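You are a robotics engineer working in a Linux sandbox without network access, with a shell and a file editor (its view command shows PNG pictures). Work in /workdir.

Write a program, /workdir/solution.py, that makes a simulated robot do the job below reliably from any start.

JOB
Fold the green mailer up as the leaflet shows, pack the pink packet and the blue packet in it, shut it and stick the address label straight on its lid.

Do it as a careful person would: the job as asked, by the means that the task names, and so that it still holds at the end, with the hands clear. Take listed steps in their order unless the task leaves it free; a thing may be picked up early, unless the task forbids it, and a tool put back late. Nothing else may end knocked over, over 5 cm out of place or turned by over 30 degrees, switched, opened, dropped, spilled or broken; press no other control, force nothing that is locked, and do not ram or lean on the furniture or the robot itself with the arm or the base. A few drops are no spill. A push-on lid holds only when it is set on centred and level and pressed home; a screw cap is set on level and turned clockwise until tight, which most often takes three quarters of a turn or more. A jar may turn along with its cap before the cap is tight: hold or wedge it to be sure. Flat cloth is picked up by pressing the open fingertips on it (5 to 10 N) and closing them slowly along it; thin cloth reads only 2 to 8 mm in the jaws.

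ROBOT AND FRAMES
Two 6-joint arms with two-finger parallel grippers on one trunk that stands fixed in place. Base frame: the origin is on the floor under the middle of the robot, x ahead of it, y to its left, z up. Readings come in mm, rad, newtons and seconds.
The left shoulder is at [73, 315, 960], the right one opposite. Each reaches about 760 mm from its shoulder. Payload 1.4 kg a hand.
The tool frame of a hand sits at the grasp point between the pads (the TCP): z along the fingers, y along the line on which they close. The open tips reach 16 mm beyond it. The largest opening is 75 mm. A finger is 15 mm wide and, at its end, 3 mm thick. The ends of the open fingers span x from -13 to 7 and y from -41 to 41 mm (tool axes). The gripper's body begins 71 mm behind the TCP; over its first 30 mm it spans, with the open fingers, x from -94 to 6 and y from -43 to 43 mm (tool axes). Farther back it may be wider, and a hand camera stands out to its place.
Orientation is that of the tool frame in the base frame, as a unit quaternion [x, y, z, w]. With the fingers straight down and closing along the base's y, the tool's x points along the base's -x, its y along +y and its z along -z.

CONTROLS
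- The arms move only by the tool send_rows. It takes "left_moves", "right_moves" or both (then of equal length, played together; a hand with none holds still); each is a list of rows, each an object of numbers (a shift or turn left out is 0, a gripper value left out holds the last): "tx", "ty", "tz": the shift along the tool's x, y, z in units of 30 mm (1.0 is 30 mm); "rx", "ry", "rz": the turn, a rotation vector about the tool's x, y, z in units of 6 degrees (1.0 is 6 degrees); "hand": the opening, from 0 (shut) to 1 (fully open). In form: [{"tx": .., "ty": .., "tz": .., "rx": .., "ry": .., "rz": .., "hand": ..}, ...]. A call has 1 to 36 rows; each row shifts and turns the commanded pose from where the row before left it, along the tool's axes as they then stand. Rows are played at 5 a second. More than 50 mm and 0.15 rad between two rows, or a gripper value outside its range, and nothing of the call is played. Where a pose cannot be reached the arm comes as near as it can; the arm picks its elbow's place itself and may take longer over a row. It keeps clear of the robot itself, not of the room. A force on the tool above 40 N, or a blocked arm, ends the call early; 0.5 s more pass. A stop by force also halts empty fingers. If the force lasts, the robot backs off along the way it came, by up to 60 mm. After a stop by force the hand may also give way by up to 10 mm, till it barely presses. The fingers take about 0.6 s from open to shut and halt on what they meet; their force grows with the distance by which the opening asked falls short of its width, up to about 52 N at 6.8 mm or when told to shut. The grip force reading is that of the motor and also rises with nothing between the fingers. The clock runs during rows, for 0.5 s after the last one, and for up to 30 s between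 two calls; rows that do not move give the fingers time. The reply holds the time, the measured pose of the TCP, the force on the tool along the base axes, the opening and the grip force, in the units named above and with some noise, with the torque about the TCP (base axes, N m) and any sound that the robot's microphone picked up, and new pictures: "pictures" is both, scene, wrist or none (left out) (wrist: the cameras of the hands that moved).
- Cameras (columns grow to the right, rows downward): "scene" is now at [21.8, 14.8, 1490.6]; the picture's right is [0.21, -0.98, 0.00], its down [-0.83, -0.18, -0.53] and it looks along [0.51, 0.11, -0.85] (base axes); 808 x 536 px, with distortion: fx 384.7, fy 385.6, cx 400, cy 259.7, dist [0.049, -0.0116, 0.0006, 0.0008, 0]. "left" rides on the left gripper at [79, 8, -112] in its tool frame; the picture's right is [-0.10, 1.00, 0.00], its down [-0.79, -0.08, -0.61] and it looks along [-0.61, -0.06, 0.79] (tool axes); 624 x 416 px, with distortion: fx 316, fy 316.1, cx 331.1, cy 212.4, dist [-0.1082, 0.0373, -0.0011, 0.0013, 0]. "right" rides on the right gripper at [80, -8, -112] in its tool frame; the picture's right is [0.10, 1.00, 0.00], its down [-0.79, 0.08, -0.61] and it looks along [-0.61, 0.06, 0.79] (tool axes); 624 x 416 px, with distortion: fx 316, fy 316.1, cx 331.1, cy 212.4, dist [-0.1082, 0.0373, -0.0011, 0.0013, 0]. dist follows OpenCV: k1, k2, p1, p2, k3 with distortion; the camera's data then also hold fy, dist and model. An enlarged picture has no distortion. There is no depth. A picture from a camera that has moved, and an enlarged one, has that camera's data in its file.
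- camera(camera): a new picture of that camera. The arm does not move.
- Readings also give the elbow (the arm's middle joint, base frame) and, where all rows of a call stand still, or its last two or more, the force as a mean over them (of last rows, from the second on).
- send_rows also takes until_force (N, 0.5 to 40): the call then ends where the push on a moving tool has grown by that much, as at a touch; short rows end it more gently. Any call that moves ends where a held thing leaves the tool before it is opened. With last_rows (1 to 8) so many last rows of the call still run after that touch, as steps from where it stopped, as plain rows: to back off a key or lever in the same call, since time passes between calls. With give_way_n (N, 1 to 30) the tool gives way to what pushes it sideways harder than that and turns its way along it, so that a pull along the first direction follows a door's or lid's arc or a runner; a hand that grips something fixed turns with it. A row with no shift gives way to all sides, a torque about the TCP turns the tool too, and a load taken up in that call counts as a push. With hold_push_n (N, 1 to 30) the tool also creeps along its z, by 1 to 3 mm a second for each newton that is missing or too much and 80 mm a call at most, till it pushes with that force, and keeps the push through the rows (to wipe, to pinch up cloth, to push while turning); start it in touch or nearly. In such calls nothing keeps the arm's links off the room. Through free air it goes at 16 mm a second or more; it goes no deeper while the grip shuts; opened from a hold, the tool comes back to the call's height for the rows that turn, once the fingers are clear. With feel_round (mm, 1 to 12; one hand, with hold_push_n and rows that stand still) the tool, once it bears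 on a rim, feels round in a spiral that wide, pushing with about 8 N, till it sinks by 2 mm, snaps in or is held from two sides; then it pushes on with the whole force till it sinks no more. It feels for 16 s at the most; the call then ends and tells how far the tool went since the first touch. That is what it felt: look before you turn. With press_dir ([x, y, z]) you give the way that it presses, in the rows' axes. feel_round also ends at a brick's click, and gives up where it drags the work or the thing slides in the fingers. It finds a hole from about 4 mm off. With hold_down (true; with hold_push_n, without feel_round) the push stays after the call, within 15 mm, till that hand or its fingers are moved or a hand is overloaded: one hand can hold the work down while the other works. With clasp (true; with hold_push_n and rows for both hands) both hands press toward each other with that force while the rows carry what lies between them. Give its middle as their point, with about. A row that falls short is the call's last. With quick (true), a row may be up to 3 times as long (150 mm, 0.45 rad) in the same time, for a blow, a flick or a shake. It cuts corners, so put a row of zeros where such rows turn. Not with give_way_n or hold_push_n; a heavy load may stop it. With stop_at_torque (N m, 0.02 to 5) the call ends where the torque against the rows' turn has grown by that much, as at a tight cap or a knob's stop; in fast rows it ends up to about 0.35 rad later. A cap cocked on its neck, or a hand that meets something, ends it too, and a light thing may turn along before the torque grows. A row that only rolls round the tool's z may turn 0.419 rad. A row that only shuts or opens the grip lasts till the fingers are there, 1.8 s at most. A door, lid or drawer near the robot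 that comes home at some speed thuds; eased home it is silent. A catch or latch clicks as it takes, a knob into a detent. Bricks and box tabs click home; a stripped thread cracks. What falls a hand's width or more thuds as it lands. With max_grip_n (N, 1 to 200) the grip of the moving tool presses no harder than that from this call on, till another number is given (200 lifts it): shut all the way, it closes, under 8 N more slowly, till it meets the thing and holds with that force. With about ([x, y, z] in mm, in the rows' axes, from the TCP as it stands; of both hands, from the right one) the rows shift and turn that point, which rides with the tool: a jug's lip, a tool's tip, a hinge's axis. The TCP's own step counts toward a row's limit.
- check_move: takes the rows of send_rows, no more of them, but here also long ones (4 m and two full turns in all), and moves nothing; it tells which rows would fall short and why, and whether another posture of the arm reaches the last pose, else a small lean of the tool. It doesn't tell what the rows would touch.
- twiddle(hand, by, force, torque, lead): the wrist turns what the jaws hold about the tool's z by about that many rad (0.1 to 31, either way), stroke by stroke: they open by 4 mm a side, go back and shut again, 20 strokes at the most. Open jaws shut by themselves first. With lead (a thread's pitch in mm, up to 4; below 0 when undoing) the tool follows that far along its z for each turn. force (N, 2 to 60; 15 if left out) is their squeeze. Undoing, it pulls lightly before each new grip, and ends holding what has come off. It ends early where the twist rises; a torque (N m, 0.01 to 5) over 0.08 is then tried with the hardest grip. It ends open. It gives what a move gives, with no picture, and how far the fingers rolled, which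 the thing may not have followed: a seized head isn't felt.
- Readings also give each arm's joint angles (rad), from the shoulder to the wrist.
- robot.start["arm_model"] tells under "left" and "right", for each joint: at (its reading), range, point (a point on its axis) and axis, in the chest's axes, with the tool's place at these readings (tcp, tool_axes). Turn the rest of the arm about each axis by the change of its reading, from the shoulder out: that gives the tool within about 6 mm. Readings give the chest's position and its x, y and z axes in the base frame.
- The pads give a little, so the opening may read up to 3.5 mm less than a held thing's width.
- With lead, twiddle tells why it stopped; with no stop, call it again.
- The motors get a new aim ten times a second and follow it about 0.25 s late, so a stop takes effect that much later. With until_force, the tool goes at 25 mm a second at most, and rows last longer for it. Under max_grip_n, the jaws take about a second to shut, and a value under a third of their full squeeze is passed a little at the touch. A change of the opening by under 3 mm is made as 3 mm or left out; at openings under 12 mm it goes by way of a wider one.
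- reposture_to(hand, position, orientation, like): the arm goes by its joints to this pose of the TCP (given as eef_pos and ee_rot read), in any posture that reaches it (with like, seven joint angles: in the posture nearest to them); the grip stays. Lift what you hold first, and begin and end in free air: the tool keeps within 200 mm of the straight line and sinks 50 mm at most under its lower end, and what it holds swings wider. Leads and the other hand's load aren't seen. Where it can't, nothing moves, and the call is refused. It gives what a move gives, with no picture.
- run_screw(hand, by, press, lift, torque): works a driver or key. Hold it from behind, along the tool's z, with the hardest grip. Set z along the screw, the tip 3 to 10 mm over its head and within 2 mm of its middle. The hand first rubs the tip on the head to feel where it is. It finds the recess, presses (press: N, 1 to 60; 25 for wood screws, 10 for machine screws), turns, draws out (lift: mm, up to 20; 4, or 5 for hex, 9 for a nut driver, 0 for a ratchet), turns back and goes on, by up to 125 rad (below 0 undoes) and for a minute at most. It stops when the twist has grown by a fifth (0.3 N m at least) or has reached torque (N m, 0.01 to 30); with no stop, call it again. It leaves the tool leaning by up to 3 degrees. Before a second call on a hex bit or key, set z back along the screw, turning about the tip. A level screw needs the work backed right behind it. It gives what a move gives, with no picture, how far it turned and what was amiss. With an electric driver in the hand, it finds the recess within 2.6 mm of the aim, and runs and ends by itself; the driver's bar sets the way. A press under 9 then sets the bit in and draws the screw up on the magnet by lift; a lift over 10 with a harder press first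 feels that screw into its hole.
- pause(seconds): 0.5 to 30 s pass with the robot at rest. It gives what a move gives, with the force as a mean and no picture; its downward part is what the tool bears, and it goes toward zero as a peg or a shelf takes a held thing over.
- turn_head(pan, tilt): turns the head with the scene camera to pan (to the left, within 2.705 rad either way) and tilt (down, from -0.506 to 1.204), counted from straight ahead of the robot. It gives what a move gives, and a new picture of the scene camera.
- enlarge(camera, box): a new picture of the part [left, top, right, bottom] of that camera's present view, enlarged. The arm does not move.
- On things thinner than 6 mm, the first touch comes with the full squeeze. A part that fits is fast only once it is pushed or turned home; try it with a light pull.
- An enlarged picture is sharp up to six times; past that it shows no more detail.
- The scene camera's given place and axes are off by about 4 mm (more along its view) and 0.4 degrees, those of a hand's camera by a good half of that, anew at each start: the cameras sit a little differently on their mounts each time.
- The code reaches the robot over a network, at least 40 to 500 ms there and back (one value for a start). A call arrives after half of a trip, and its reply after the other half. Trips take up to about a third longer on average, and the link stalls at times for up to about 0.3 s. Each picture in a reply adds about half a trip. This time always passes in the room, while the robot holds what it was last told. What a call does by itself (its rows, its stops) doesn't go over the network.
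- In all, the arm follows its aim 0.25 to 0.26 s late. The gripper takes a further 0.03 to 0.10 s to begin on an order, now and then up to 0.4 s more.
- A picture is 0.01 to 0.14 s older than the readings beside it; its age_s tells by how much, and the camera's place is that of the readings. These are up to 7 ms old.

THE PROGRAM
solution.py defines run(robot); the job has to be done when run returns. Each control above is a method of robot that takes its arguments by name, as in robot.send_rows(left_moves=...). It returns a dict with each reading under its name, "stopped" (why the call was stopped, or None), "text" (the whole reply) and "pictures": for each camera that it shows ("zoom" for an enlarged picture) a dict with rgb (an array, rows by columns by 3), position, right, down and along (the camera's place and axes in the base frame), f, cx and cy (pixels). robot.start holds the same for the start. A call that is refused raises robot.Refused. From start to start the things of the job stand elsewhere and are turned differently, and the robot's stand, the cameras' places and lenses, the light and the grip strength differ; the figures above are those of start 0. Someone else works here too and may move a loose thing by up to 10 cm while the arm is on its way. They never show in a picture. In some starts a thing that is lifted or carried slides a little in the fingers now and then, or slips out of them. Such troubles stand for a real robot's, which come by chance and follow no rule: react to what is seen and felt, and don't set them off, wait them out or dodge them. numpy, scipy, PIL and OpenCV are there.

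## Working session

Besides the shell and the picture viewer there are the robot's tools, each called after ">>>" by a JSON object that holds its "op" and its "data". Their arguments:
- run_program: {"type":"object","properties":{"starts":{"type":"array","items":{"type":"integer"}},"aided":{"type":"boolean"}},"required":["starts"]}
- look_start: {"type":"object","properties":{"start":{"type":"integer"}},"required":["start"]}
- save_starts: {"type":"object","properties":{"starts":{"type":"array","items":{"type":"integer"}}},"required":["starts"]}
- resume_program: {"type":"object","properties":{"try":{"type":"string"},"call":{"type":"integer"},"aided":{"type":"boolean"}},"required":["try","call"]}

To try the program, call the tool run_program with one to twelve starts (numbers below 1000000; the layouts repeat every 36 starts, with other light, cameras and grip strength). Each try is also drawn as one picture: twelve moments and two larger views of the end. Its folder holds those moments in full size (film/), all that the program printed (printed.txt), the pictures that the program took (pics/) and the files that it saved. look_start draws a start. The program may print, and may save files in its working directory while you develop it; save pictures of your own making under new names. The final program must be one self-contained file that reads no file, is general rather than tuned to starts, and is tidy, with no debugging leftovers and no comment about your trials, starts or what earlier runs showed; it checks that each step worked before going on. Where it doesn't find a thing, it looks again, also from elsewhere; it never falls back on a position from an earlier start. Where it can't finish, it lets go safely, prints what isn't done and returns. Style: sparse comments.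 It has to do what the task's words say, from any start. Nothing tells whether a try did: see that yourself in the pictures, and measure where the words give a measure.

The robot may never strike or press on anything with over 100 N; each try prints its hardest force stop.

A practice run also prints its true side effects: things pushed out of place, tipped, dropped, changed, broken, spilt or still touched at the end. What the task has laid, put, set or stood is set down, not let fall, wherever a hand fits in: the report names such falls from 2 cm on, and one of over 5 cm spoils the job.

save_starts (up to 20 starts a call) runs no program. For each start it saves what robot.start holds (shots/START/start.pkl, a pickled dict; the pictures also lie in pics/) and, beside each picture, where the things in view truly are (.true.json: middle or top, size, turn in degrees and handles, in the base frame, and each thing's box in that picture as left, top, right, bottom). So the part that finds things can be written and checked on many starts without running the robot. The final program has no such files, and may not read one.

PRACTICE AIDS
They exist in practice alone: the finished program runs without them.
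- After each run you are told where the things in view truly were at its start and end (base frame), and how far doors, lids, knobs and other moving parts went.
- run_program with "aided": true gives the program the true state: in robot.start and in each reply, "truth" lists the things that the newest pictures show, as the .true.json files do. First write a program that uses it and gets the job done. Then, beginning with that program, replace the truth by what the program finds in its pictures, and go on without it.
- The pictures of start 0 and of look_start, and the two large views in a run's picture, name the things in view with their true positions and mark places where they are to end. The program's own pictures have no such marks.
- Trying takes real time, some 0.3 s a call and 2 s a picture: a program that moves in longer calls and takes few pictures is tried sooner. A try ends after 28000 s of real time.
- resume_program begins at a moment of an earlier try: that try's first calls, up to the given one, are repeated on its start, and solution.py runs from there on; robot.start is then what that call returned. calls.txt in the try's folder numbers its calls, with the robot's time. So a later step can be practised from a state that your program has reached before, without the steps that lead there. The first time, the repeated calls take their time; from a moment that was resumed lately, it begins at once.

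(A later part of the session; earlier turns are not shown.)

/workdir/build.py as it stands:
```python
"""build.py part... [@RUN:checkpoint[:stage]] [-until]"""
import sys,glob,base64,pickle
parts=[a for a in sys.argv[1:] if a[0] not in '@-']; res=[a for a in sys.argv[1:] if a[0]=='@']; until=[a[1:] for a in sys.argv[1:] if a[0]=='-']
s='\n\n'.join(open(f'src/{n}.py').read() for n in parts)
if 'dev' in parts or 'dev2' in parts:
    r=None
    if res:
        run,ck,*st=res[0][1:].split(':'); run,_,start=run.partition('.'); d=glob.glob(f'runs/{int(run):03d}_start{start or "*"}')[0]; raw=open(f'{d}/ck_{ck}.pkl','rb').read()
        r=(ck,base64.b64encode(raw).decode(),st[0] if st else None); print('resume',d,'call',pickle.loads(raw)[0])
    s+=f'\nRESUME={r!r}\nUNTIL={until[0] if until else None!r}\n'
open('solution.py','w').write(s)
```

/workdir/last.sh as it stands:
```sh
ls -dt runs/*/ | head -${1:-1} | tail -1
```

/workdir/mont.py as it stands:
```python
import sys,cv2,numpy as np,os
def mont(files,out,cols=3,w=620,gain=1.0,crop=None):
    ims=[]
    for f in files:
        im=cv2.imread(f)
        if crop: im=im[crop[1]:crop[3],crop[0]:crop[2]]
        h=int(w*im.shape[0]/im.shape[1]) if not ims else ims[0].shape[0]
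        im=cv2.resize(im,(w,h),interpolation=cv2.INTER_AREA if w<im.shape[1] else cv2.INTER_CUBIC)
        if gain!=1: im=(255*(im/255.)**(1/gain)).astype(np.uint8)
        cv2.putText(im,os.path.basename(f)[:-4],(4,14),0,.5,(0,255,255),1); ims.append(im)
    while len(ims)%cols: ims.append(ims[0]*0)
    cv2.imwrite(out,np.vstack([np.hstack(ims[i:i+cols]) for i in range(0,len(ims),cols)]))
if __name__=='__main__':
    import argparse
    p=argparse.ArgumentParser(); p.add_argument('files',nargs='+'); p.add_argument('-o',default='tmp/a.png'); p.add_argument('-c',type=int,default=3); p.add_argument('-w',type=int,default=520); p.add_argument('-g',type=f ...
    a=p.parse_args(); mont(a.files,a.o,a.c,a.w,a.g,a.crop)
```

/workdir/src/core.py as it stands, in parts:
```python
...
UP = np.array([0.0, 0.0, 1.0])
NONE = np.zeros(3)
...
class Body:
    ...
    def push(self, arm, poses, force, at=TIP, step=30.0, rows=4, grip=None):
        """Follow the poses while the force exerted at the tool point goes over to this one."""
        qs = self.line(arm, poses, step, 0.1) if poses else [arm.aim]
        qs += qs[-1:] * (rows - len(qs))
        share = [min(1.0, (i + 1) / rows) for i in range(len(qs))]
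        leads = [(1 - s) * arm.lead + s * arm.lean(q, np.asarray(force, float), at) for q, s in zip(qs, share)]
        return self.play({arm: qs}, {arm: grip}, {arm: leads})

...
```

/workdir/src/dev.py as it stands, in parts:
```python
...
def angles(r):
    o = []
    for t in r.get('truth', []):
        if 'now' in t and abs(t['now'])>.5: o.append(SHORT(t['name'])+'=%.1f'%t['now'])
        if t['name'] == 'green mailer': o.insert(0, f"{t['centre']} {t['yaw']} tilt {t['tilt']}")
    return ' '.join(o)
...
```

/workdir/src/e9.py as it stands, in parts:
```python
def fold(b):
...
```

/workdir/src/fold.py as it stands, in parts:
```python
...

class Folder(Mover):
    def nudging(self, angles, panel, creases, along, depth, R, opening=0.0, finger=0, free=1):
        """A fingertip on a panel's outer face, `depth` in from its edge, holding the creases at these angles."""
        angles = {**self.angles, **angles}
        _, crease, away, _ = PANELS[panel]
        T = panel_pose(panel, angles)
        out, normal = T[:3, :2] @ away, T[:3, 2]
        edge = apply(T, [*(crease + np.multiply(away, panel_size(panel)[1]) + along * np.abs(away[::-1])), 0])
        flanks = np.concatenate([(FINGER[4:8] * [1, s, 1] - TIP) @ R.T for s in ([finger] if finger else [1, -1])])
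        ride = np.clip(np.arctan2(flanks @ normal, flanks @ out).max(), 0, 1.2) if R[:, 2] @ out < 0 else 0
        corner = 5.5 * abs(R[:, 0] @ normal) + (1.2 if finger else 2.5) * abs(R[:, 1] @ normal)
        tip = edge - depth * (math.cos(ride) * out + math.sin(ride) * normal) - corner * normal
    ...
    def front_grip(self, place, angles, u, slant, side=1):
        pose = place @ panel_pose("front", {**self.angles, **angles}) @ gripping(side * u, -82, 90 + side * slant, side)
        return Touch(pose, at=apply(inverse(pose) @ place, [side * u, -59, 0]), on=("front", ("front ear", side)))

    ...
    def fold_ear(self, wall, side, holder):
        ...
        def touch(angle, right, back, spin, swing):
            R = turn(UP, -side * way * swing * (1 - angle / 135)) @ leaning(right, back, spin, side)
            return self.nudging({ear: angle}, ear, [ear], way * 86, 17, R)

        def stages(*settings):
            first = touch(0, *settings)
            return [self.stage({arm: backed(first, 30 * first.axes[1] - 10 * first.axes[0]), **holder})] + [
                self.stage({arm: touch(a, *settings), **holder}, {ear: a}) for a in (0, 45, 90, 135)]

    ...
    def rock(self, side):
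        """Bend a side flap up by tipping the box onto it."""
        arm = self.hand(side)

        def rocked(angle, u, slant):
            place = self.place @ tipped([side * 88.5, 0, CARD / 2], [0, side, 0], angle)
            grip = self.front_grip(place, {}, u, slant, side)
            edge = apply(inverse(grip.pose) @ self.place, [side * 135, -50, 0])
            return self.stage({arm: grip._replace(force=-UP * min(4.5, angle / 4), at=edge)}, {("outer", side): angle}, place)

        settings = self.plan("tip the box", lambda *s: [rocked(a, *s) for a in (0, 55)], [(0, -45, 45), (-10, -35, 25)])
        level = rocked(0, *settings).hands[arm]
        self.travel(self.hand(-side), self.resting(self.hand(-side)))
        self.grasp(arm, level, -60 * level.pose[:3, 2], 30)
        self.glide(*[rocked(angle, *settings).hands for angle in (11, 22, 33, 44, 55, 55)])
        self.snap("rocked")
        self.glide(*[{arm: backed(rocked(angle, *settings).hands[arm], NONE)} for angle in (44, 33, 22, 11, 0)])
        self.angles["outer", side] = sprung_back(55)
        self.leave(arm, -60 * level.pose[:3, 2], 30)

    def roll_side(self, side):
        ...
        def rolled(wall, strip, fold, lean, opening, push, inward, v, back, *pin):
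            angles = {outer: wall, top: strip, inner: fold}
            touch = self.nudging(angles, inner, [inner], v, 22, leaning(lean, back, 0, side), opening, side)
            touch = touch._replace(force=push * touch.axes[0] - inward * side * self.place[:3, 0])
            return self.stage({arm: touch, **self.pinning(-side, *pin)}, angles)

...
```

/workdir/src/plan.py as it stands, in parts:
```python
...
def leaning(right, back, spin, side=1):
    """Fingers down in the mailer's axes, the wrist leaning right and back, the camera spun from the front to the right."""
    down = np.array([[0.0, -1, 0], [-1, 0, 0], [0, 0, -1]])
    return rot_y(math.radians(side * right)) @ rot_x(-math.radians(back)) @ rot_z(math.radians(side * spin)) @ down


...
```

View /workdir/tmp/a.png

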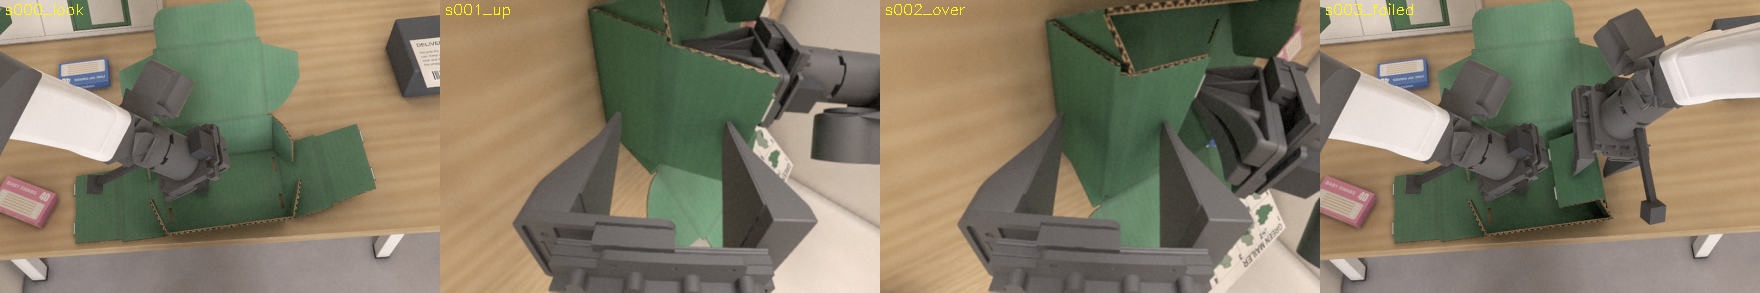

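```bash
cd /workdir && python3 - <<'E'
s=open('src/fold.py').read()
s=s.replace('''            return self.nudging({ear: angle}, ear, [ear], way * 86, 17, R)
''','''            push = self.nudging({ear: angle, wall: upright(angle)}, ear, [ear], way * 81, 17, R)
            return push._replace(force=0.7 * push.force - UP * np.interp(angle, [60, 110], [0, 1.2]))

        def upright(angle):
            return np.interp(angle, [0, 60], [self.angles[wall], 90])
''')
s=s.replace("{ear: a}) for a in (0, 45, 90, 135)","{ear: a, wall: upright(a)}) for a in (0, 45, 90, 135)")
s=s.replace("leaning(lean, back, 0, side), opening, side)","leaning(lean, back, 0, side), opening, side, 1 + (strip > 25))")
i=s.index('ROLL = '); j=s.index('\n\n\nclass Folder')
s=s[:i]+'''ROLL = [(40, 0, 0, 55, 0, 0.8, 0), (58, 2, 1, 55, 0, 1.3, 0), (76, 3, 2, 55, 0, 1.5, 0), (90, 6, 5, 55, 0, 2.2, 0),
        (91, 8, 7, 55, 70, 2.3, 0), (92, 18, 15, 50, 70, 3.2, 0), (89, 30, 25, 45, 70, 3.4, -0.5), (85, 42, 35, 40, 70, 3.6, -0.3),
        (83, 54, 45, 34, 68, 3.8, 0), (83, 63, 55, 26, 60, 4.0, 1), (84, 70, 65, 18, 50, 4.0, 2.5), (86, 76, 72, 10, 38, 4.0, 3.5)]'''+s[j:]
s=s.replace('''            grip = self.front_grip(place, {}, u, slant, side)
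''','''            grip = self.front_grip(place, {"front": wall}, u, slant, side)
''').replace("def rocked(angle, u, slant):",'def rocked(angle, u, slant, wall=self.angles["front"]):')
s=s.replace('''rocked(angle, *settings).hands[arm], NONE)} for angle in (44, 33, 22, 11, 0)])''','''rocked(angle, *settings).hands[arm], NONE)} for angle in (44, 33, 22, 11, 0)], rocked(0, *settings, 92).hands)''')
open('src/fold.py','w').write(s)
E
python3 build.py core blank shape plan mover fold dev2 cal25 g1 @46:earsL && python3 dry.py
```

```text
resume runs/046_start25 call 128
plan hold the base [20. 35.  0. 90.] {} 0.0s
plan fold an ear [ 36.5 -18.4 -57.2 -29.9] {'left fingers': (9, 2)} 0.3s
plan fold an ear [ 37.5   5.3 -80.  -11.1] {'left table': (11, 0), 'left fingers': (6, 1)} 1.5s
== earsR 45 s
plan hold the base [20. 35.  0. 90.] {} 0.0s
plan fold an ear [ 37.  -17.8 -55.5 -27.8] {'right fingers': (9, 2)} 0.4s
plan fold an ear [ 45.3 -12.9 -36.2   0.4] {'right fingers': (6, 4)} 2.5s
== rockR 93 s
plan tip the box [ 6.  -8.3] {} 0.0s
== sideR 115 s
plan roll a side wall [  0.4 -12.3  21.1  36.7  -1.8  89. ] {'right fingers': (0, 4)} 1.8s
== rockL 154 s
plan tip the box [ 28.6 -14.1] {} 0.1s
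== sideL 172 s
plan roll a side wall [-16.1 -15.6  21.4  32.9  -8.2  92.7] {'left fingers': (-4, 4), 'right fingers': (11, 0), 'right card': (9, 0), 'hands': (5, 4)} 1.8s
== end 210 s
```

>>> {"op": "resume_program", "data": {"try": "runs/046_start25", "call": 128, "aided": true}}

```text
start 25: the program ran to its end; ended at 394 s after 117 calls; force stops 0; side effects: order box is still touched; order box right side is still touched; order box right inner is still touched; picture: runs/049_start25/film.png
truly, at the start (base frame, mm): green mailer middle [390.0, -9.0, 742.0], turned -90.0 degrees; pink packet middle [367.0, 291.0, 749.0], turned -114.0 degrees; green mailer inside top [394.0, -9.0, 743.0], turned -90.0 degrees; blue packet middle [596.0, 221.0, 749.0], turned 99.0 degrees; address label middle [543.0, -362.0, 815.0], turned -86.0 degrees; green mailer right front ear middle [301.0, -120.0, 742.0], turned to -0.0 degrees (shut 90.0, open 0.0); green mailer right outer wall middle [390.0, -129.0, 742.0], turned to 0.0 degrees (shut 90.0, open 0.0); green mailer right wall top middle [390.0, -163.0, 742.0], turned to -0.0 degrees (shut 90.0, open 0.0); green mailer right inner wall middle [390.0, -198.0, 742.0], turned to -0.0 degrees (shut 90.0, open 0.0); green mailer front wall middle [300.0, -9.0, 742.0], turned to -0.0 degrees (shut 90.0, open 0.0); green mailer left front ear middle [301.0, 102.0, 742.0], turned to 0.0 degrees (shut 90.0, open 0.0); green mailer right back ear middle [479.0, -120.0, 742.0], turned to -0.0 degrees (shut 90.0, open 0.0); green mailer left wall top middle [390.0, 146.0, 742.0], turned to -0.0 degrees (shut 90.0, open 0.0); green mailer left outer wall middle [390.0, 111.0, 742.0], turned to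 0.0 degrees (shut 90.0, open 0.0); green mailer left inner wall middle [390.0, 181.0, 742.0], turned to -0.0 degrees (shut 90.0, open 0.0); green mailer back wall middle [481.0, -8.0, 742.0], turned to -0.1 degrees (shut 90.0, open 0.0)
truly, at the end (base frame, mm): green mailer middle [376.0, 6.0, 741.0], turned -85.0 degrees; pink packet middle [367.0, 291.0, 749.0], turned -114.0 degrees; green mailer inside top [380.0, 7.0, 743.0], turned -85.0 degrees; blue packet middle [595.0, 224.0, 749.0], turned 97.0 degrees; green mailer right wall top middle [384.0, -80.0, 808.0], turned to 24.6 degrees (shut 90.0, open 0.0); green mailer right inner wall middle [382.0, -51.0, 796.0], turned to 93.6 degrees (shut 90.0, open 0.0); green mailer right outer wall middle [385.0, -81.0, 773.0], turned to 90.3 degrees (shut 90.0, open 0.0); green mailer right front ear middle [341.0, -81.0, 778.0], turned to 92.2 degrees (shut 90.0, open 0.0); green mailer front wall middle [308.0, 0.0, 771.0], turned to 71.8 degrees (shut 90.0, open 0.0); green mailer left front ear middle [322.0, 97.0, 778.0], turned to 66.8 degrees (shut 90.0, open 0.0); green mailer back wall middle [449.0, 13.0, 770.0], turned to 63.4 degrees (shut 90.0, open 0.0); green mailer left back ear middle [418.0, 104.0, 780.0], turned to 70.6 degrees (shut 90.0, open 0.0); green mailer left outer wall middle [365.0, 126.0, 742.0], turned to 0.1 degrees (shut 90.0, open 0.0); green mailer left wall top middle [362.0, 161.0, 742.0], turned to 0.1 degrees (shut 90.0, open 0.0); green mailer right lid wing middle [514.0, -81.0, 838.0], turned to 0.7 degrees (shut 90.0, open 0.0); green mailer lid middle [504.0, 19.0, 838.0], turned to -19.5 degrees (shut 90.0, open 0.0)
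truly, parts that move: green mailer right front ear turns from 90 (shut) to 0 (open) degrees: -0 at the start, -1.4 to 134.6 on the way, 92.2 at the end; green mailer right outer wall turns from 90 (shut) to 0 (open) degrees: 0 at the start, -0.1 to 96.2 on the way, 90.3 at the end; green mailer right wall top turns from 90 (shut) to 0 (open) degrees: -0 at the start, -0 to 52.2 on the way, 24.6 at the end; green mailer right inner wall turns from 90 (shut) to 0 (open) degrees: -0 at the start, -0 to 93.6 on the way, 93.6 at the end; green mailer front wall turns from 90 (shut) to 0 (open) degrees: -0 at the start, -0 to 89.3 on the way, 71.8 at the end; green mailer left front ear turns from 90 (shut) to 0 (open) degrees: 0 at the start, -1 to 130.6 on the way, 66.8 at the end; green mailer right back ear turns from 90 (shut) to 0 (open) degrees: -0 at the start, -1 to 119.4 on the way, 92.4 at the end; green mailer left wall top turns from 90 (shut) to 0 (open) degrees: -0 at the start, -0 to 0.2 on the way, 0.1 at the end
```

```bash
cd /workdir && d=$(sh last.sh); awk '/ck sideR/{f=1} f||!/^    /' $d/log.txt | cut -c1-170; python3 mont.py $(ls $d/s0*.png | tail -n +8 | head -16) -c 4 -w 440
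```

```text
plan hold the base [20. 35.  0. 90.] {} 0.0s
* look t 233.1 green [374, 1, 741] -85 tilt 0 back=78 front=82 lid=-20 open [0.0, 0.0]
plan fold an ear [ 36.5 -18.4 -57.2 -29.9] {'left fingers': (9, 2)} 0.3s
* ear t 252.5 green [373, 1, 741] -85 tilt 0 Lbe=133 back=72 front=82 open [0.0, 0.0]
plan fold an ear [ 37.5   5.3 -80.  -11.1] {'left table': (11, 0), 'left fingers': (6, 1)} 1.5s
* ear t 272.9 green [373, 1, 741] -85 tilt 0 Lbe=71 Lfe=131 back=72 front=78 open [0.0, 0.0]
== ck earsR call 171 t 277.6 real 290
plan hold the base [20. 35.  0. 90.] {} 0.0s
* look t 293.0 green [374, 2, 741] -85 tilt 0 Lbe=71 Lfe=67 back=72 front=78 lid=-20 open [0.0, 0.0]
plan fold an ear [ 35.3 -21.7 -49.  -29.5] {'right fingers': (10, 1)} 0.3s
* ear t 309.1 green [374, 2, 741] -85 tilt 0 Lbe=71 Lfe=67 Rbe=119 back=54 front=78 open [0.0, 0.0]
plan fold an ear [ 44.9 -10.  -38.4  -0. ] {'right table': (9, 0), 'right fingers': (8, 4)} 0.1s
* ear t 323.1 green [374, 2, 741] -85 tilt 0 Lbe=71 Lfe=67 Rbe=55 Rfe=135 back=58 front=78 open [0.0, 0.0]
== ck rockR call 206 t 327.8 real 365
* look t 327.8 green [374, 1, 741] -85 tilt 0 Lbe=71 Lfe=67 Rbe=55 Rfe=69 back=58 front=78 lid=-20 open [0.0, 0.0]
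plan tip the box [ 24.3 -14. ] {'right room': (10, 0)} 0.0s
* rocked t 347.0 green [377, -35, 813] -84 tilt 54 Lbe=71 Lfe=67 Rbe=68 Rfe=78 Ro=54 back=60 front=77 open [0.0, 2.2]
== ck sideR call 215 t 352.7 real 399
plan roll a side wall [  7.8 -15.3  26.2  34.4  -0.5  89.6] {'right fingers': (8, 4)} 0.9s
* look t 366.8 green [376, 3, 741] -85 tilt 0 Lbe=71 Lfe=67 Rbe=61 Rfe=66 Ro=17 back=62 front=82 lid=-20 open [0.0, 0.0]
    r miss [0.5 0.1 0.4] F [ 0.8  0.  -0. ] extra [0.1] read [ 1.8 -0.  -2.2]
    r miss [ 0.4 -0.4 -0. ] F [ 1.3 -0.   0. ] extra [0.2] read [ 2.1 -0.1 -2.5]
    r miss [-0.9 -0.2  1.7] F [ 1.5 -0.   0. ] extra [-0.1] read [ 1.   0.7 -2.1]
    r miss [ 0.2 -1.1  3.3] F [ 2.2  0.  -0. ] extra [-0.] read [ 2.2  1.1 -1.5]
    r miss [-1.9 -1.   6.6] F [ 2.3  0.  -0. ] extra [-0.7] read [ 1.9 -0.4  0.7]
* up t 380.4 green [376, 3, 741] -85 tilt 0 Lbe=71 Lfe=67 Rbe=93 Rfe=93 Ri=9 Ro=91 Rt=10 back=62 front=72 open [0.0, 69.4]
    r miss [-0.7  2.5  2.8] F [3.2 0.  0. ] extra [-0.3] read [ 1.5  2.9 -1.4]
    r miss [2.4 1.4 2.5] F [ 3.1 -0.4  0. ] extra [ 0.4 -0. ] read [ 3.4  0.2 -0.5]
    r miss [2.9 2.8 2.3] F [ 3.5 -0.3 -0. ] extra [1.2 0.3] read [ 3.2  0.2 -0.6]
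    r miss [3.8 3.  2.8] F [3.8 0.  0. ] extra [2.1 0.8] read [5.1 1.  1.9]
    r miss [0.6 3.3 2.9] F [3.8 0.  0. ] extra [2.3 1.1] read [4.4 0.3 0.8]
* over t 386.2 green [377, 3, 741] -85 tilt 0 Lbe=71 Lfe=67 Rbe=99 Rfe=99 Ri=40 Ro=91 Rt=50 back=62 front=72 open [0.0, 67.2]
    r miss [7.3 4.  2.2] F [ 3.6  0.9 -0. ] extra [1.5 1.8] read [6.6 5.5 2.2]
    r miss [6.3 3.5 2.9] F [ 3.6  0.9 -0. ] extra [2.8 3. ] read [ 6.9  5.7 -0.2]
    r miss [7.  3.  2.2] F [ 3.6  0.9 -0. ] extra [3. 3.] read [ 7.1  5.9 -0.8]
    r miss [14.5  3.1  2.7] F [ 2.4  1.9 -0. ] extra [3. 3.] read [ 8.9 10.4  2.7]
    r miss [13.4  3.2  2.3] F [ 2.4  1.9 -0. ] extra [3. 3.] read [7.7 8.1 0.9]
    r miss [11.7  2.6  2.2] F [ 2.4  1.9 -0. ] extra [3. 3.] read [7.5 7.7 0.8]
!! 393.5 stopped in row 2 (right hand): the held thing left the tool; the commanded pose is now the measured one
FAILED a hand was stopped
* failed t 393.5 green [376, 6, 741] -85 tilt 0 Lbe=71 Lfe=67 Rbe=92 Rfe=92 Ri=94 Ro=90 Rt=25 back=63 front=72 open [0.0, 38.1]
== ck end call 245 t 393.5 real 473
```

View /workdir/tmp/a.png

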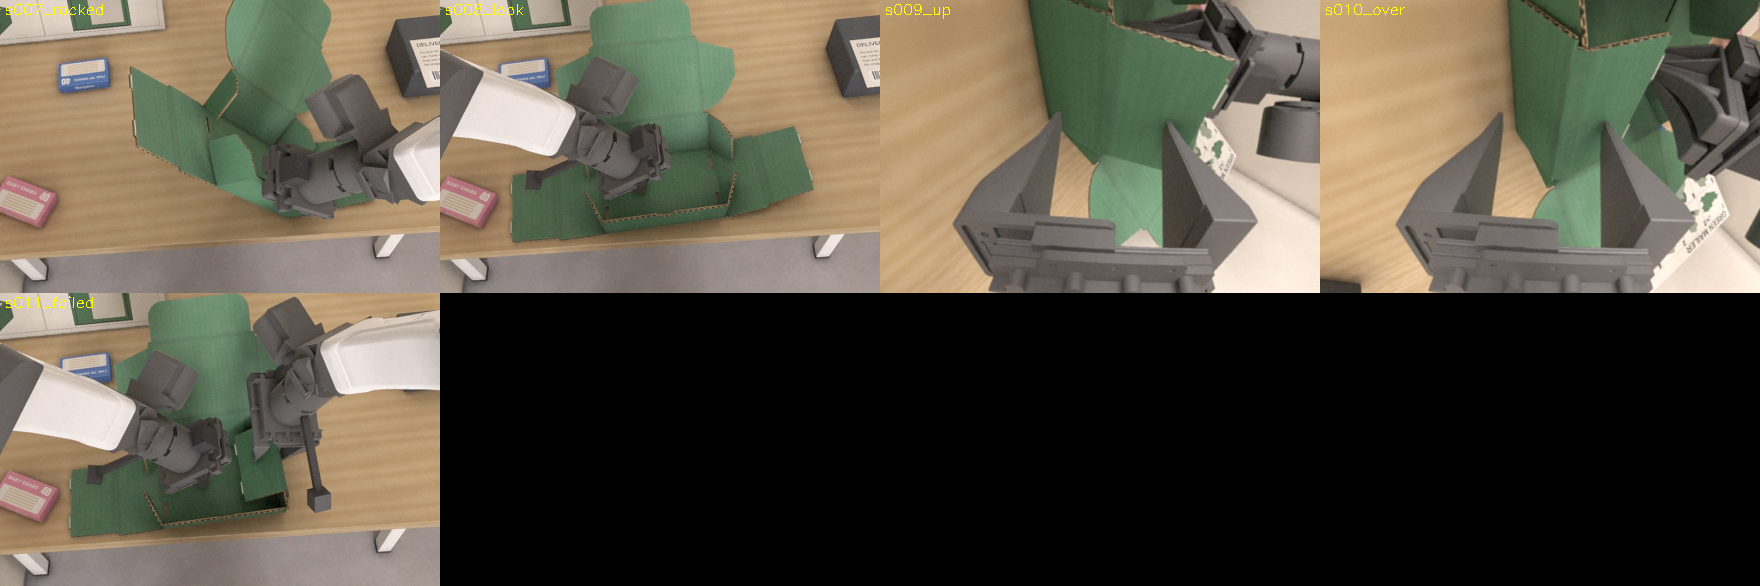

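```bash
cd /workdir
cat src/e12.py src/ex.py; grep -v "^    " runs/040_start25/log.txt | cut -c1-150 | head -40
```

```text
def first(b): b.B=frame(rot_z(-math.pi/2),[390,-8.6,740]); place(b,420,0,-72)
def lift(b):
    L,R=b.arms
    b.swing({L:L.solve(b.B@aimed([-120,20,90],*along(0,35)))})
    edge_lift(b,R,[45,-59,0],[0,-1,0],63.2,[1,0,0],top=32); b.B=true_blank(b)
def front(b):
    L,R=b.arms; B=b.B; b.angles={'front':12}
    o=26; P=np.array([4,o/2,14.5]); al=30
    Rm=aimed([0,0,0],[0,sin(al),-cos(al)],[1,0,0])[:3,:3]@rot_y(-math.radians(28))
    E=lambda v,w:B@frame(Rm,np.array([40,v,w])-Rm@P)
    b.swing({R:R.solve(E(-135,50))},{R:o/75})
    pin(b,L,B@aimed([-18,27,3],*along(-8,43)),20,0)
    b.move(R,E(-130,6)); b.settle(R); show(b,'front',R)
    def A(a):
        s=np.interp(a,[35,60],[8,15])
        if a+al<90: return -59-63*cos(a)+s*sin(al)-1.5*sin(a),1.5+63*sin(a)-s*cos(al)-1.5*cos(a)
        return -59-(63-s)*cos(a)-1.5*sin(a),1.5+(63-s)*sin(a)-1.5*cos(a)
    b.move(R,E(-118,6),step=4); show(b,'in',R)
    arc(b,R,lambda a:E(*A(a)),[22,35,48,60,72,84,96,108,120,132,142],[0,-59,1.5],[-1,0,0],lambda a:moment(4.7,a,12),P,'front')
    snap(b,'top','right'); b.robot.pause(seconds=30); snap(b,'dwell','right')
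    b.push(R,[E(*A(a)) for a in(120,100,80)],[0,0,0],P,step=10,rows=8); b.move(R,E(-90,100)); b.angles['front']=85; show(b,'off',R); snap(b,'off','right'); unpin(b,L,80); b.B=true_blank(b)
def Hd(B,p,el,yaw=0): return B@aimed(p,[cos(el)*cos(yaw),cos(el)*sin(yaw),-sin(el)],[0,-1,0])
def Fk(B,th,u=-70,rho=52): return Hd(B,np.array([u,59,1.5])+turn([1,0,0],th)@[0,rho,-(3+4*sin(th))],np.interp(th,[20,40,90,140],[32,22,22,45]))
FO=74; FP=np.array([3,FO/2,14.5])
def fork(B,p,el,roll):
    z=np.array([cos(el),0,-sin(el)]); R0=aimed([0,0,0],z,[0,-1,0])[:3,:3]; assert R0[2,1]<0
    Rm=turn(z,roll)@R0; return B@frame(Rm,np.array(p)-Rm@FP)
def Fo(B,th): return fork(B,np.array([-75,59,1.5])+turn([1,0,0],th)@[0,52,-2.5],np.interp(th,[30,60,105],[26,20,20]),np.interp(th,[30,60,105],[20,35,60]))
def under(b):
    L,R=b.arms; B=b.B
    G=lambda w,lean=0:B@aimed([30,-60+lean*.8,w],[-sin(25),-sin(lean),-cos(25)],[1,0,0],[0,0,0])
    b.swing({R:R.solve(G(100)),L:L.solve(fork(B,[-165,108,60],26,10))},{R:.5,L:FO/75}); b.move(R,G(45),step=15); b.settle(R,tries=1); b.hold(R,1,0); show(b,'pinch',R)
    b.move(L,fork(B,[-165,128,26],26,10))
    b.push(R,[G(150,10)],[0,0,.4],step=15); snap(b,'lifted','left'); b.angles={'back':32,'front':85}
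    b.move(L,[fork(B,[-140,112,26],26,10),Fo(B,31)],step=12); show(b,'in',L); snap(b,'in','left')
    b.push(R,[G(46)],[0,0,0],step=15); b.hold(R,1,.5); b.move(R,G(100)); b.B=true_blank(b)
def back(b):
    L,R=b.arms; B=b.B
    H=B@aimed([52,-20,5],*along(180,42)); b.move(R,shifted(H,[0,0,95]),grip=0)
    pin(b,R,H,20,0); b.B=B=true_blank(b)
    arc(b,L,lambda t:Fo(B,t),[38,50,62,76,88,98],[0,59,1.5],[1,0,0],lambda a:moment(4.7,a)+27*cos(a),FP,key='back'); snap(b,'up','left')
    b.push(L,[Fo(B,a) for a in(90,75,60,45,35)],[0,0,0],rows=5); b.angles['back']=52; unpin(b,R,25); snap(b,'rest','left')
    T=Fo(B,35); b.move(L,shifted(T,-85*T[:3,2])); b.move(L,Hd(B,[-160,125,30],22),grip=0)
def over(b):
    L,R=b.arms; B=b.B
    pin(b,R,B@aimed([168,-12,5],*along(180,40)),20,.6)
    b.move(L,[Hd(B,[-90,122,30],22),Hd(B,[-70,112,32],22)],step=15); show(b,'again',L); snap(b,'again','left')
    arc(b,L,lambda t:Fk(B,t),[48,62,76,90,104,116,126,135,142],[0,59,1.5],[1,0,0],lambda a:moment(4.7,a,52),key='back'); snap(b,'top','left')
    b.robot.pause(seconds=20)
    b.push(L,[Fk(B,a) for a in(130,120,110,100,90,80,70)],[0,0,0],rows=7); b.angles['back']=82
    T=Fk(B,70); b.move(L,shifted(T,-90*T[:3,2])); show(b,'out',L); unpin(b,R,90); snap(b,'free'); b.B=true_blank(b)
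def run(robot): staged(robot,make,[first,lift,front,under,back,over])
def make(robot):
    b=Body(robot); preset(b); b.angles={}; return b
def both(b,TL,TR,n): b.play({a:[a.solve(blend(a.goal,T,(i+1)/n)) for i in range(n)] for a,T in zip(b.arms,(TL,TR))})
def along(heading,pitch):
    """fingers' direction and camera side for a hand pitched toward heading (mailer frame, 0=+u)"""
    return [cos(heading)*sin(pitch),sin(heading)*sin(pitch),-cos(pitch)],[-cos(heading),-sin(heading),0]
def drag(b):
    L,R=b.arms
    HL=aimed([-70,30,3],[sin(35),0,-cos(35)],[0,-1,0]); HR=aimed([70,30,3],[-sin(35),0,-cos(35)],[0,-1,0])
    b.B=B=frame(rot_z(-math.pi/2),[390,-8.6,740])
    b.swing({L:L.solve(shifted(B@HL,[0,0,60])),R:R.solve(shifted(B@HR,[0,0,60]))},{L:0,R:0})
    both(b,shifted(B@HL,[0,0,-12]),shifted(B@HR,[0,0,-12]),8)
    B2=shifted(B,[50,0,0])
    both(b,shifted(B2@HL,[0,0,-12]),shifted(B2@HR,[0,0,-12]),8)
    both(b,shifted(B2@HL,[0,0,80]),shifted(B2@HR,[0,0,80]),8)
    b.B=shifted(B,[25,0,0]); b.B=true_blank(b)
def pin(b,a,H,force,grip=0):
    b.swing({a:a.solve(shifted(H,[0,0,45]))},{a:grip}); b.move(a,shifted(H,[0,0,4])); b.settle(a)
    b.push(a,[H],[0,0,-force]); show(b,'pin',a)
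def unpin(b,a,up=60):
    b.push(a,[],[0,0,0],rows=3); b.move(a,shifted(a.goal,[0,0,up]))
def watcher(b,a,eye,target,up=(0,0,1)):
    """put the hand camera at eye looking at target (mailer frame)"""
    C=np.array([79,8*a.side,-112.]); look=unit([-.61,-.06*a.side,.79]); down=unit([-.79,-.08*a.side,-.61]); down=unit(down-look*(down@look))
    d=unit(np.subtract(target,eye)); dn=-unit(np.array(up,float)-d*(d@up))
    Rm=np.column_stack([d,dn,np.cross(d,dn)])@np.column_stack([look,down,np.cross(look,down)]).T
    return b.B@frame(Rm,np.array(eye)-Rm@C)
def wrench(a):
    """force and torque exerted about the tip from joint trail"""
    tau=(a.joints_for(a.sent)-a.q-LAG*a.way)*STIFFNESS
    return tau
UP=np.array([0,0,1.])
def turn(axis,deg): return rot_exp(math.radians(deg)*unit(axis))
def edge_lift(b,a,crease,out,length,cam,pitch=0,top=32,H=24,N=14):
    B=b.B; out=np.array(out,float); crease=np.array(crease,float); axis=np.cross(out,UP)
    R0=aimed([0,0,0],-UP,cam)[:3,:3]@rot_y(-math.radians(pitch)); s=np.sign(R0[:,1]@out)
    o=min(72,length+10); x=1+min(4,pitch/4)
    IN=np.array([x,-s*(o/2+1),14.5]); OUT=np.array([x,s*o/2,14.5])
    def pose(t,p,at): Rm=turn(axis,t)@R0; return B@frame(Rm,p-Rm@at)
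    O=lambda d,w:pose(-6,crease+out*(length+d)+UP*w,OUT)
    E=lambda t,w=3:pose(t,crease+out*(length-4-o)+UP*w,IN)
    b.swing({a:a.solve(O(8,40))},{a:o/75}); b.move(a,O(8,5)); b.settle(a)
    b.move(a,O(7,1)); b.settle(a,tries=2); b.move(a,O(-3,1),step=2); b.settle(a,tries=2); show(b,'nudged',a)
    b.move(a,E(-2.5),turn=.02); b.push(a,[E(-2.5)],[0,0,-H],IN+[0,s*6,0]); show(b,'down',a)
    b.hold(a,3,0,max_grip_n=N); show(b,'shut',a)
    b.push(a,[E(t) for t in np.arange(1,top+.1,3)],[0,0,-H],IN); show(b,'up',a); snap(b,'up',a.name)
    b.hold(a,2,min(1,(o+4)/75)); b.push(a,[E(top-8,6)],[0,0,0],rows=3); b.play({a:[a.solve(E(10,45))]},{a:1},max_grip_n=200); snap(b,'free',a.name)
def place(b,x,y,yaw,pts=((-125,0),(125,0)),H=7):
    B=b.B; y0=math.atan2(B[1,0],B[0,0]); y1=math.radians(yaw)
    def at(s): return frame(rot_z(y0+s*wrap(y1-y0)),B[:3,3]+s*(np.array([x,y,740])-B[:3,3]))
    tip=lambda a,s,w=3:apply(at(s),[*pts[a.side<0],w])
    def Q(a,s,w): return a.solve(aimed(tip(a,s,w),[.25,-.25*a.side,-1],[-1,0,0]))
    def go(ss,ws,fs):
        P={a:[Q(a,s,w) for s,w in zip(ss,ws)] for a in b.arms}
        b.play(P,None,{a:[a.lean(q,f*(D[a]-UP*H)) for q,f in zip(P[a],fs)] for a in b.arms})
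    b.swing({a:Q(a,0,50) for a in b.arms},{a:0 for a in b.arms}); D={a:np.zeros(3) for a in b.arms}
    go([0]*5,[30,15,6,3,3],[0,0,0,.5,1])
    n=int(max(np.linalg.norm(tip(a,1)-tip(a,0)) for a in b.arms)/15)+1
    D={a:unit(tip(a,.1)-tip(a,0))*.5*H for a in b.arms}
    for s in list(np.arange(1,n+1)/n)+[1]*3:
        go([s,s],[3,3],[1,1])
        for a in b.arms:
            d=D[a]+.7*a.shortfall()*[1,1,0]; D[a]=d*min(1,1.2*H/np.linalg.norm(d))
    show(b,'dragged',*b.arms); go([1]*5,[3,3,20,45,70],[.5,0,0,0,0])
    b.B=at(1); b.B=true_blank(b)
def moment(k,a,rest=0): return k*max(0,min(a-rest,.44*a+5))
def arc(b,a,pose,angles,hinge,axis,torque,at=TIP,key=None,band=(-5,5),limit=5,tol=4):
    B=b.B; h=apply(B,hinge); ax=B[:3,:3]@unit(axis); slip=np.zeros(2); extra=0.
    def polar(p): d=p-h; r=d-ax*(d@ax); return np.linalg.norm(r),d@ax,unit(r)
    for i,t in enumerate(angles):
        T=pose(t); rho,along_,rad=polar(apply(T,at)); tang=np.cross(ax,rad); last=i==len(angles)-1
        for k in range(6 if last else 3):
            b.stride(a,shifted(T,rad*slip[0]+ax*slip[1]),(torque(t)/(rho+slip[0])+extra)*tang,at,1 if k else 2)
            r1,a1,rad1=polar(apply(a.pose,at)); lag=-rho*math.atan2(rad1@tang,rad1@rad)
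            if DRY: lag=0
            else: slip=np.clip([r1-rho,a1-along_],[band[0],-5],[band[1],5])
            extra=np.clip(extra+lag*(.8/(tang@a.give(at)@tang+1)+.04),-limit,limit)
            log('  arc%d'%t,'lag %.1f rho %.1f ax %.1f F %.1f extra %.1f'%(lag,r1,a1-along_,torque(t)/rho,extra))
            if lag<(1.5 if last else tol): break
        if key: b.angles[key]=t
        if DRY: show(b,'arc%d'%t,a)
        if lag>15: snap(b,'failed',a.name); raise Failed('arc')
pin left t 60.5 tip [437.3  22.1 746.4] err [-0.1  2.1  3.8] F [-1.4  1.6 23.3] X [  0.4  -1.5 -22.2] open 0.0  
front right t 64.9 tip [309.2 -63.2 753.8] err [2.1 0.4 0.8] F [-0.2  0.3 -2.5] X [-0.2 -0.3  0.4] open 26.3  
in right t 66.3 tip [319.1 -59.5 752.9] err [ 0.4  1.4 -0.1] F [-0.4 -0.8  0.6] X [ 1.8  1.8 -3.5] open 26.3  
  arc22 miss [-0.3 -0.7  0.4] F0 [0.  1.3 0.7] extra [ 0.1 -0.2  0.3]
  arc35 miss [-0.9  1.6  2.1] F0 [-0.   1.9  1.2] extra [ 0.1 -0.3  0.6]
  arc48 miss [-1.7 11.8  8.5] F0 [0.  1.4 1.3] extra [0.2 0.5 1. ]
  arc48 miss [-1.8 10.5  6.3] F0 [0.  1.4 1.3] extra [0.1 1.5 1. ]
  arc48 miss [-2.9  9.7  5.8] F0 [0.  1.4 1.3] extra [-0.2  2.4  0.8]
  arc48 miss [-2.3  9.3  5.2] F0 [0.  1.4 1.3] extra [-0.4  3.4  0.5]
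  arc60 miss [  1.4 -11.   -7.2] F0 [-0.   2.7  1.5] extra [-0.2  2.2  0.7]
  arc72 miss [  2.2 -13.   -8.7] F0 [-0.   3.4  1.1] extra [0.  0.8 0.9]
  arc84 miss [ 2.7 -8.8 -6.2] F0 [-0.   4.1  0.4] extra [ 0.4 -0.2  1.1]
  arc96 miss [ 2.4 -7.5 -6.2] F0 [ 0.   4.6 -0.5] extra [ 0.6 -0.8  1.1]
  arc96 miss [ 3.  -7.9 -6.2] F0 [ 0.   4.6 -0.5] extra [ 0.9 -1.6  1.1]
  arc96 miss [ 3.4 -7.7 -6.3] F0 [ 0.   4.6 -0.5] extra [ 1.3 -2.3  1.1]
  arc96 miss [ 3.5 -7.5 -6.2] F0 [ 0.   4.6 -0.5] extra [ 1.6 -3.   1.1]
  arc108 miss [-3.   1.1  1.1] F0 [ 0.   4.9 -1.6] extra [ 1.2 -2.8  1. ]
  arc120 miss [-7.1 10.9  9.5] F0 [-0.   4.9 -2.8] extra [ 0.6 -2.   1.2]
  arc120 miss [-7.5 10.7 10. ] F0 [-0.   4.9 -2.8] extra [ 0.  -1.4  1.6]
  arc120 miss [-7.4 11.  10.1] F0 [-0.   4.9 -2.8] extra [-0.6 -0.7  1.9]
  arc120 miss [-7.   8.5  8. ] F0 [-0.   4.9 -2.8] extra [-1.2 -0.1  2.1]
  arc130 miss [-5.4  7.5  7. ] F0 [ 0.   4.7 -3.9] extra [-1.7  0.4  2.3]
  arc130 miss [ 0.7 -5.  -1.5] F0 [ 0.   4.7 -3.9] extra [-1.4 -0.4  2.8]
  arc138 miss [ 2.9 -4.3 -5. ] F0 [ 0.   4.3 -4.8] extra [-1.2 -0.6  2.5]
  arc138 miss [ 2.8 -5.1 -4.7] F0 [ 0.   4.3 -4.8] extra [-1.  -1.   2.4]
  arc138 miss [ 2.9 -5.6 -5.2] F0 [ 0.   4.3 -4.8] extra [-0.7 -1.4  2.3]
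  arc138 miss [ 3.5 -5.5 -5.3] F0 [ 0.   4.3 -4.8] extra [-0.4 -1.9  2.2]
  arc138 miss [ 3.5 -5.7 -5.5] F0 [ 0.   4.3 -4.8] extra [-0.1 -2.3  2.1]
   top [416.0, -2.0, 741.0] -77.0 tilt 0 fwal=138.0 rfear=-6.7 lfear=-6.7
   dwell [416.0, -2.0, 741.0] -77.0 tilt 0 fwal=138.0 rfear=-6.7 lfear=-6.7
off right t 126.9 tip [348.  -56.4 844.2] err [ 2.  -1.7 -2.8] F [ 0.6 -1.3 -2.4] X [-4.1 -3.9  6.1] open 26.3  
   off [416.0, -2.0, 741.0] -77.0 tilt 0 fwal=82.2 rfear=-1.0 lfear=-1.0
blank [416.0, -2.0, 741.0] -77.0
== ck raise_base call 77 t 130.2 real 145
pin left t 135.8 tip [478.6  57.4 746.6] err [-0.1  0.5  4. ] F [-1.6  3.1 21.8] X [  1.1  -1.3 -19.2] open 0.0  
pinch right t 142.1 tip [358.7 -37.1 769.3] err [-0.1  1.2  0.3] F [ 0.8 -0.  -0.3] X [-0.6 -1.   2.6] open 2.2  
  arc10 miss [ 0.2 -0.1  1.9] F0 [-0.   0.2  1. ] extra [ 0.2 -0.2  0.5]
  arc20 miss [0.1 0.4 2.3] F0 [-0.   0.5  1.3] extra [ 0.3 -0.3  1. ]
  arc30 miss [-0.1 -0.2  0.4] F0 [-0.   0.9  1.5] extra [ 0.3 -0.3  1.1]
  arc40 miss [-0.7 -0.6 -1.1] F0 [-0.   1.4  1.6] extra [ 0.2 -0.4  0.9]
```

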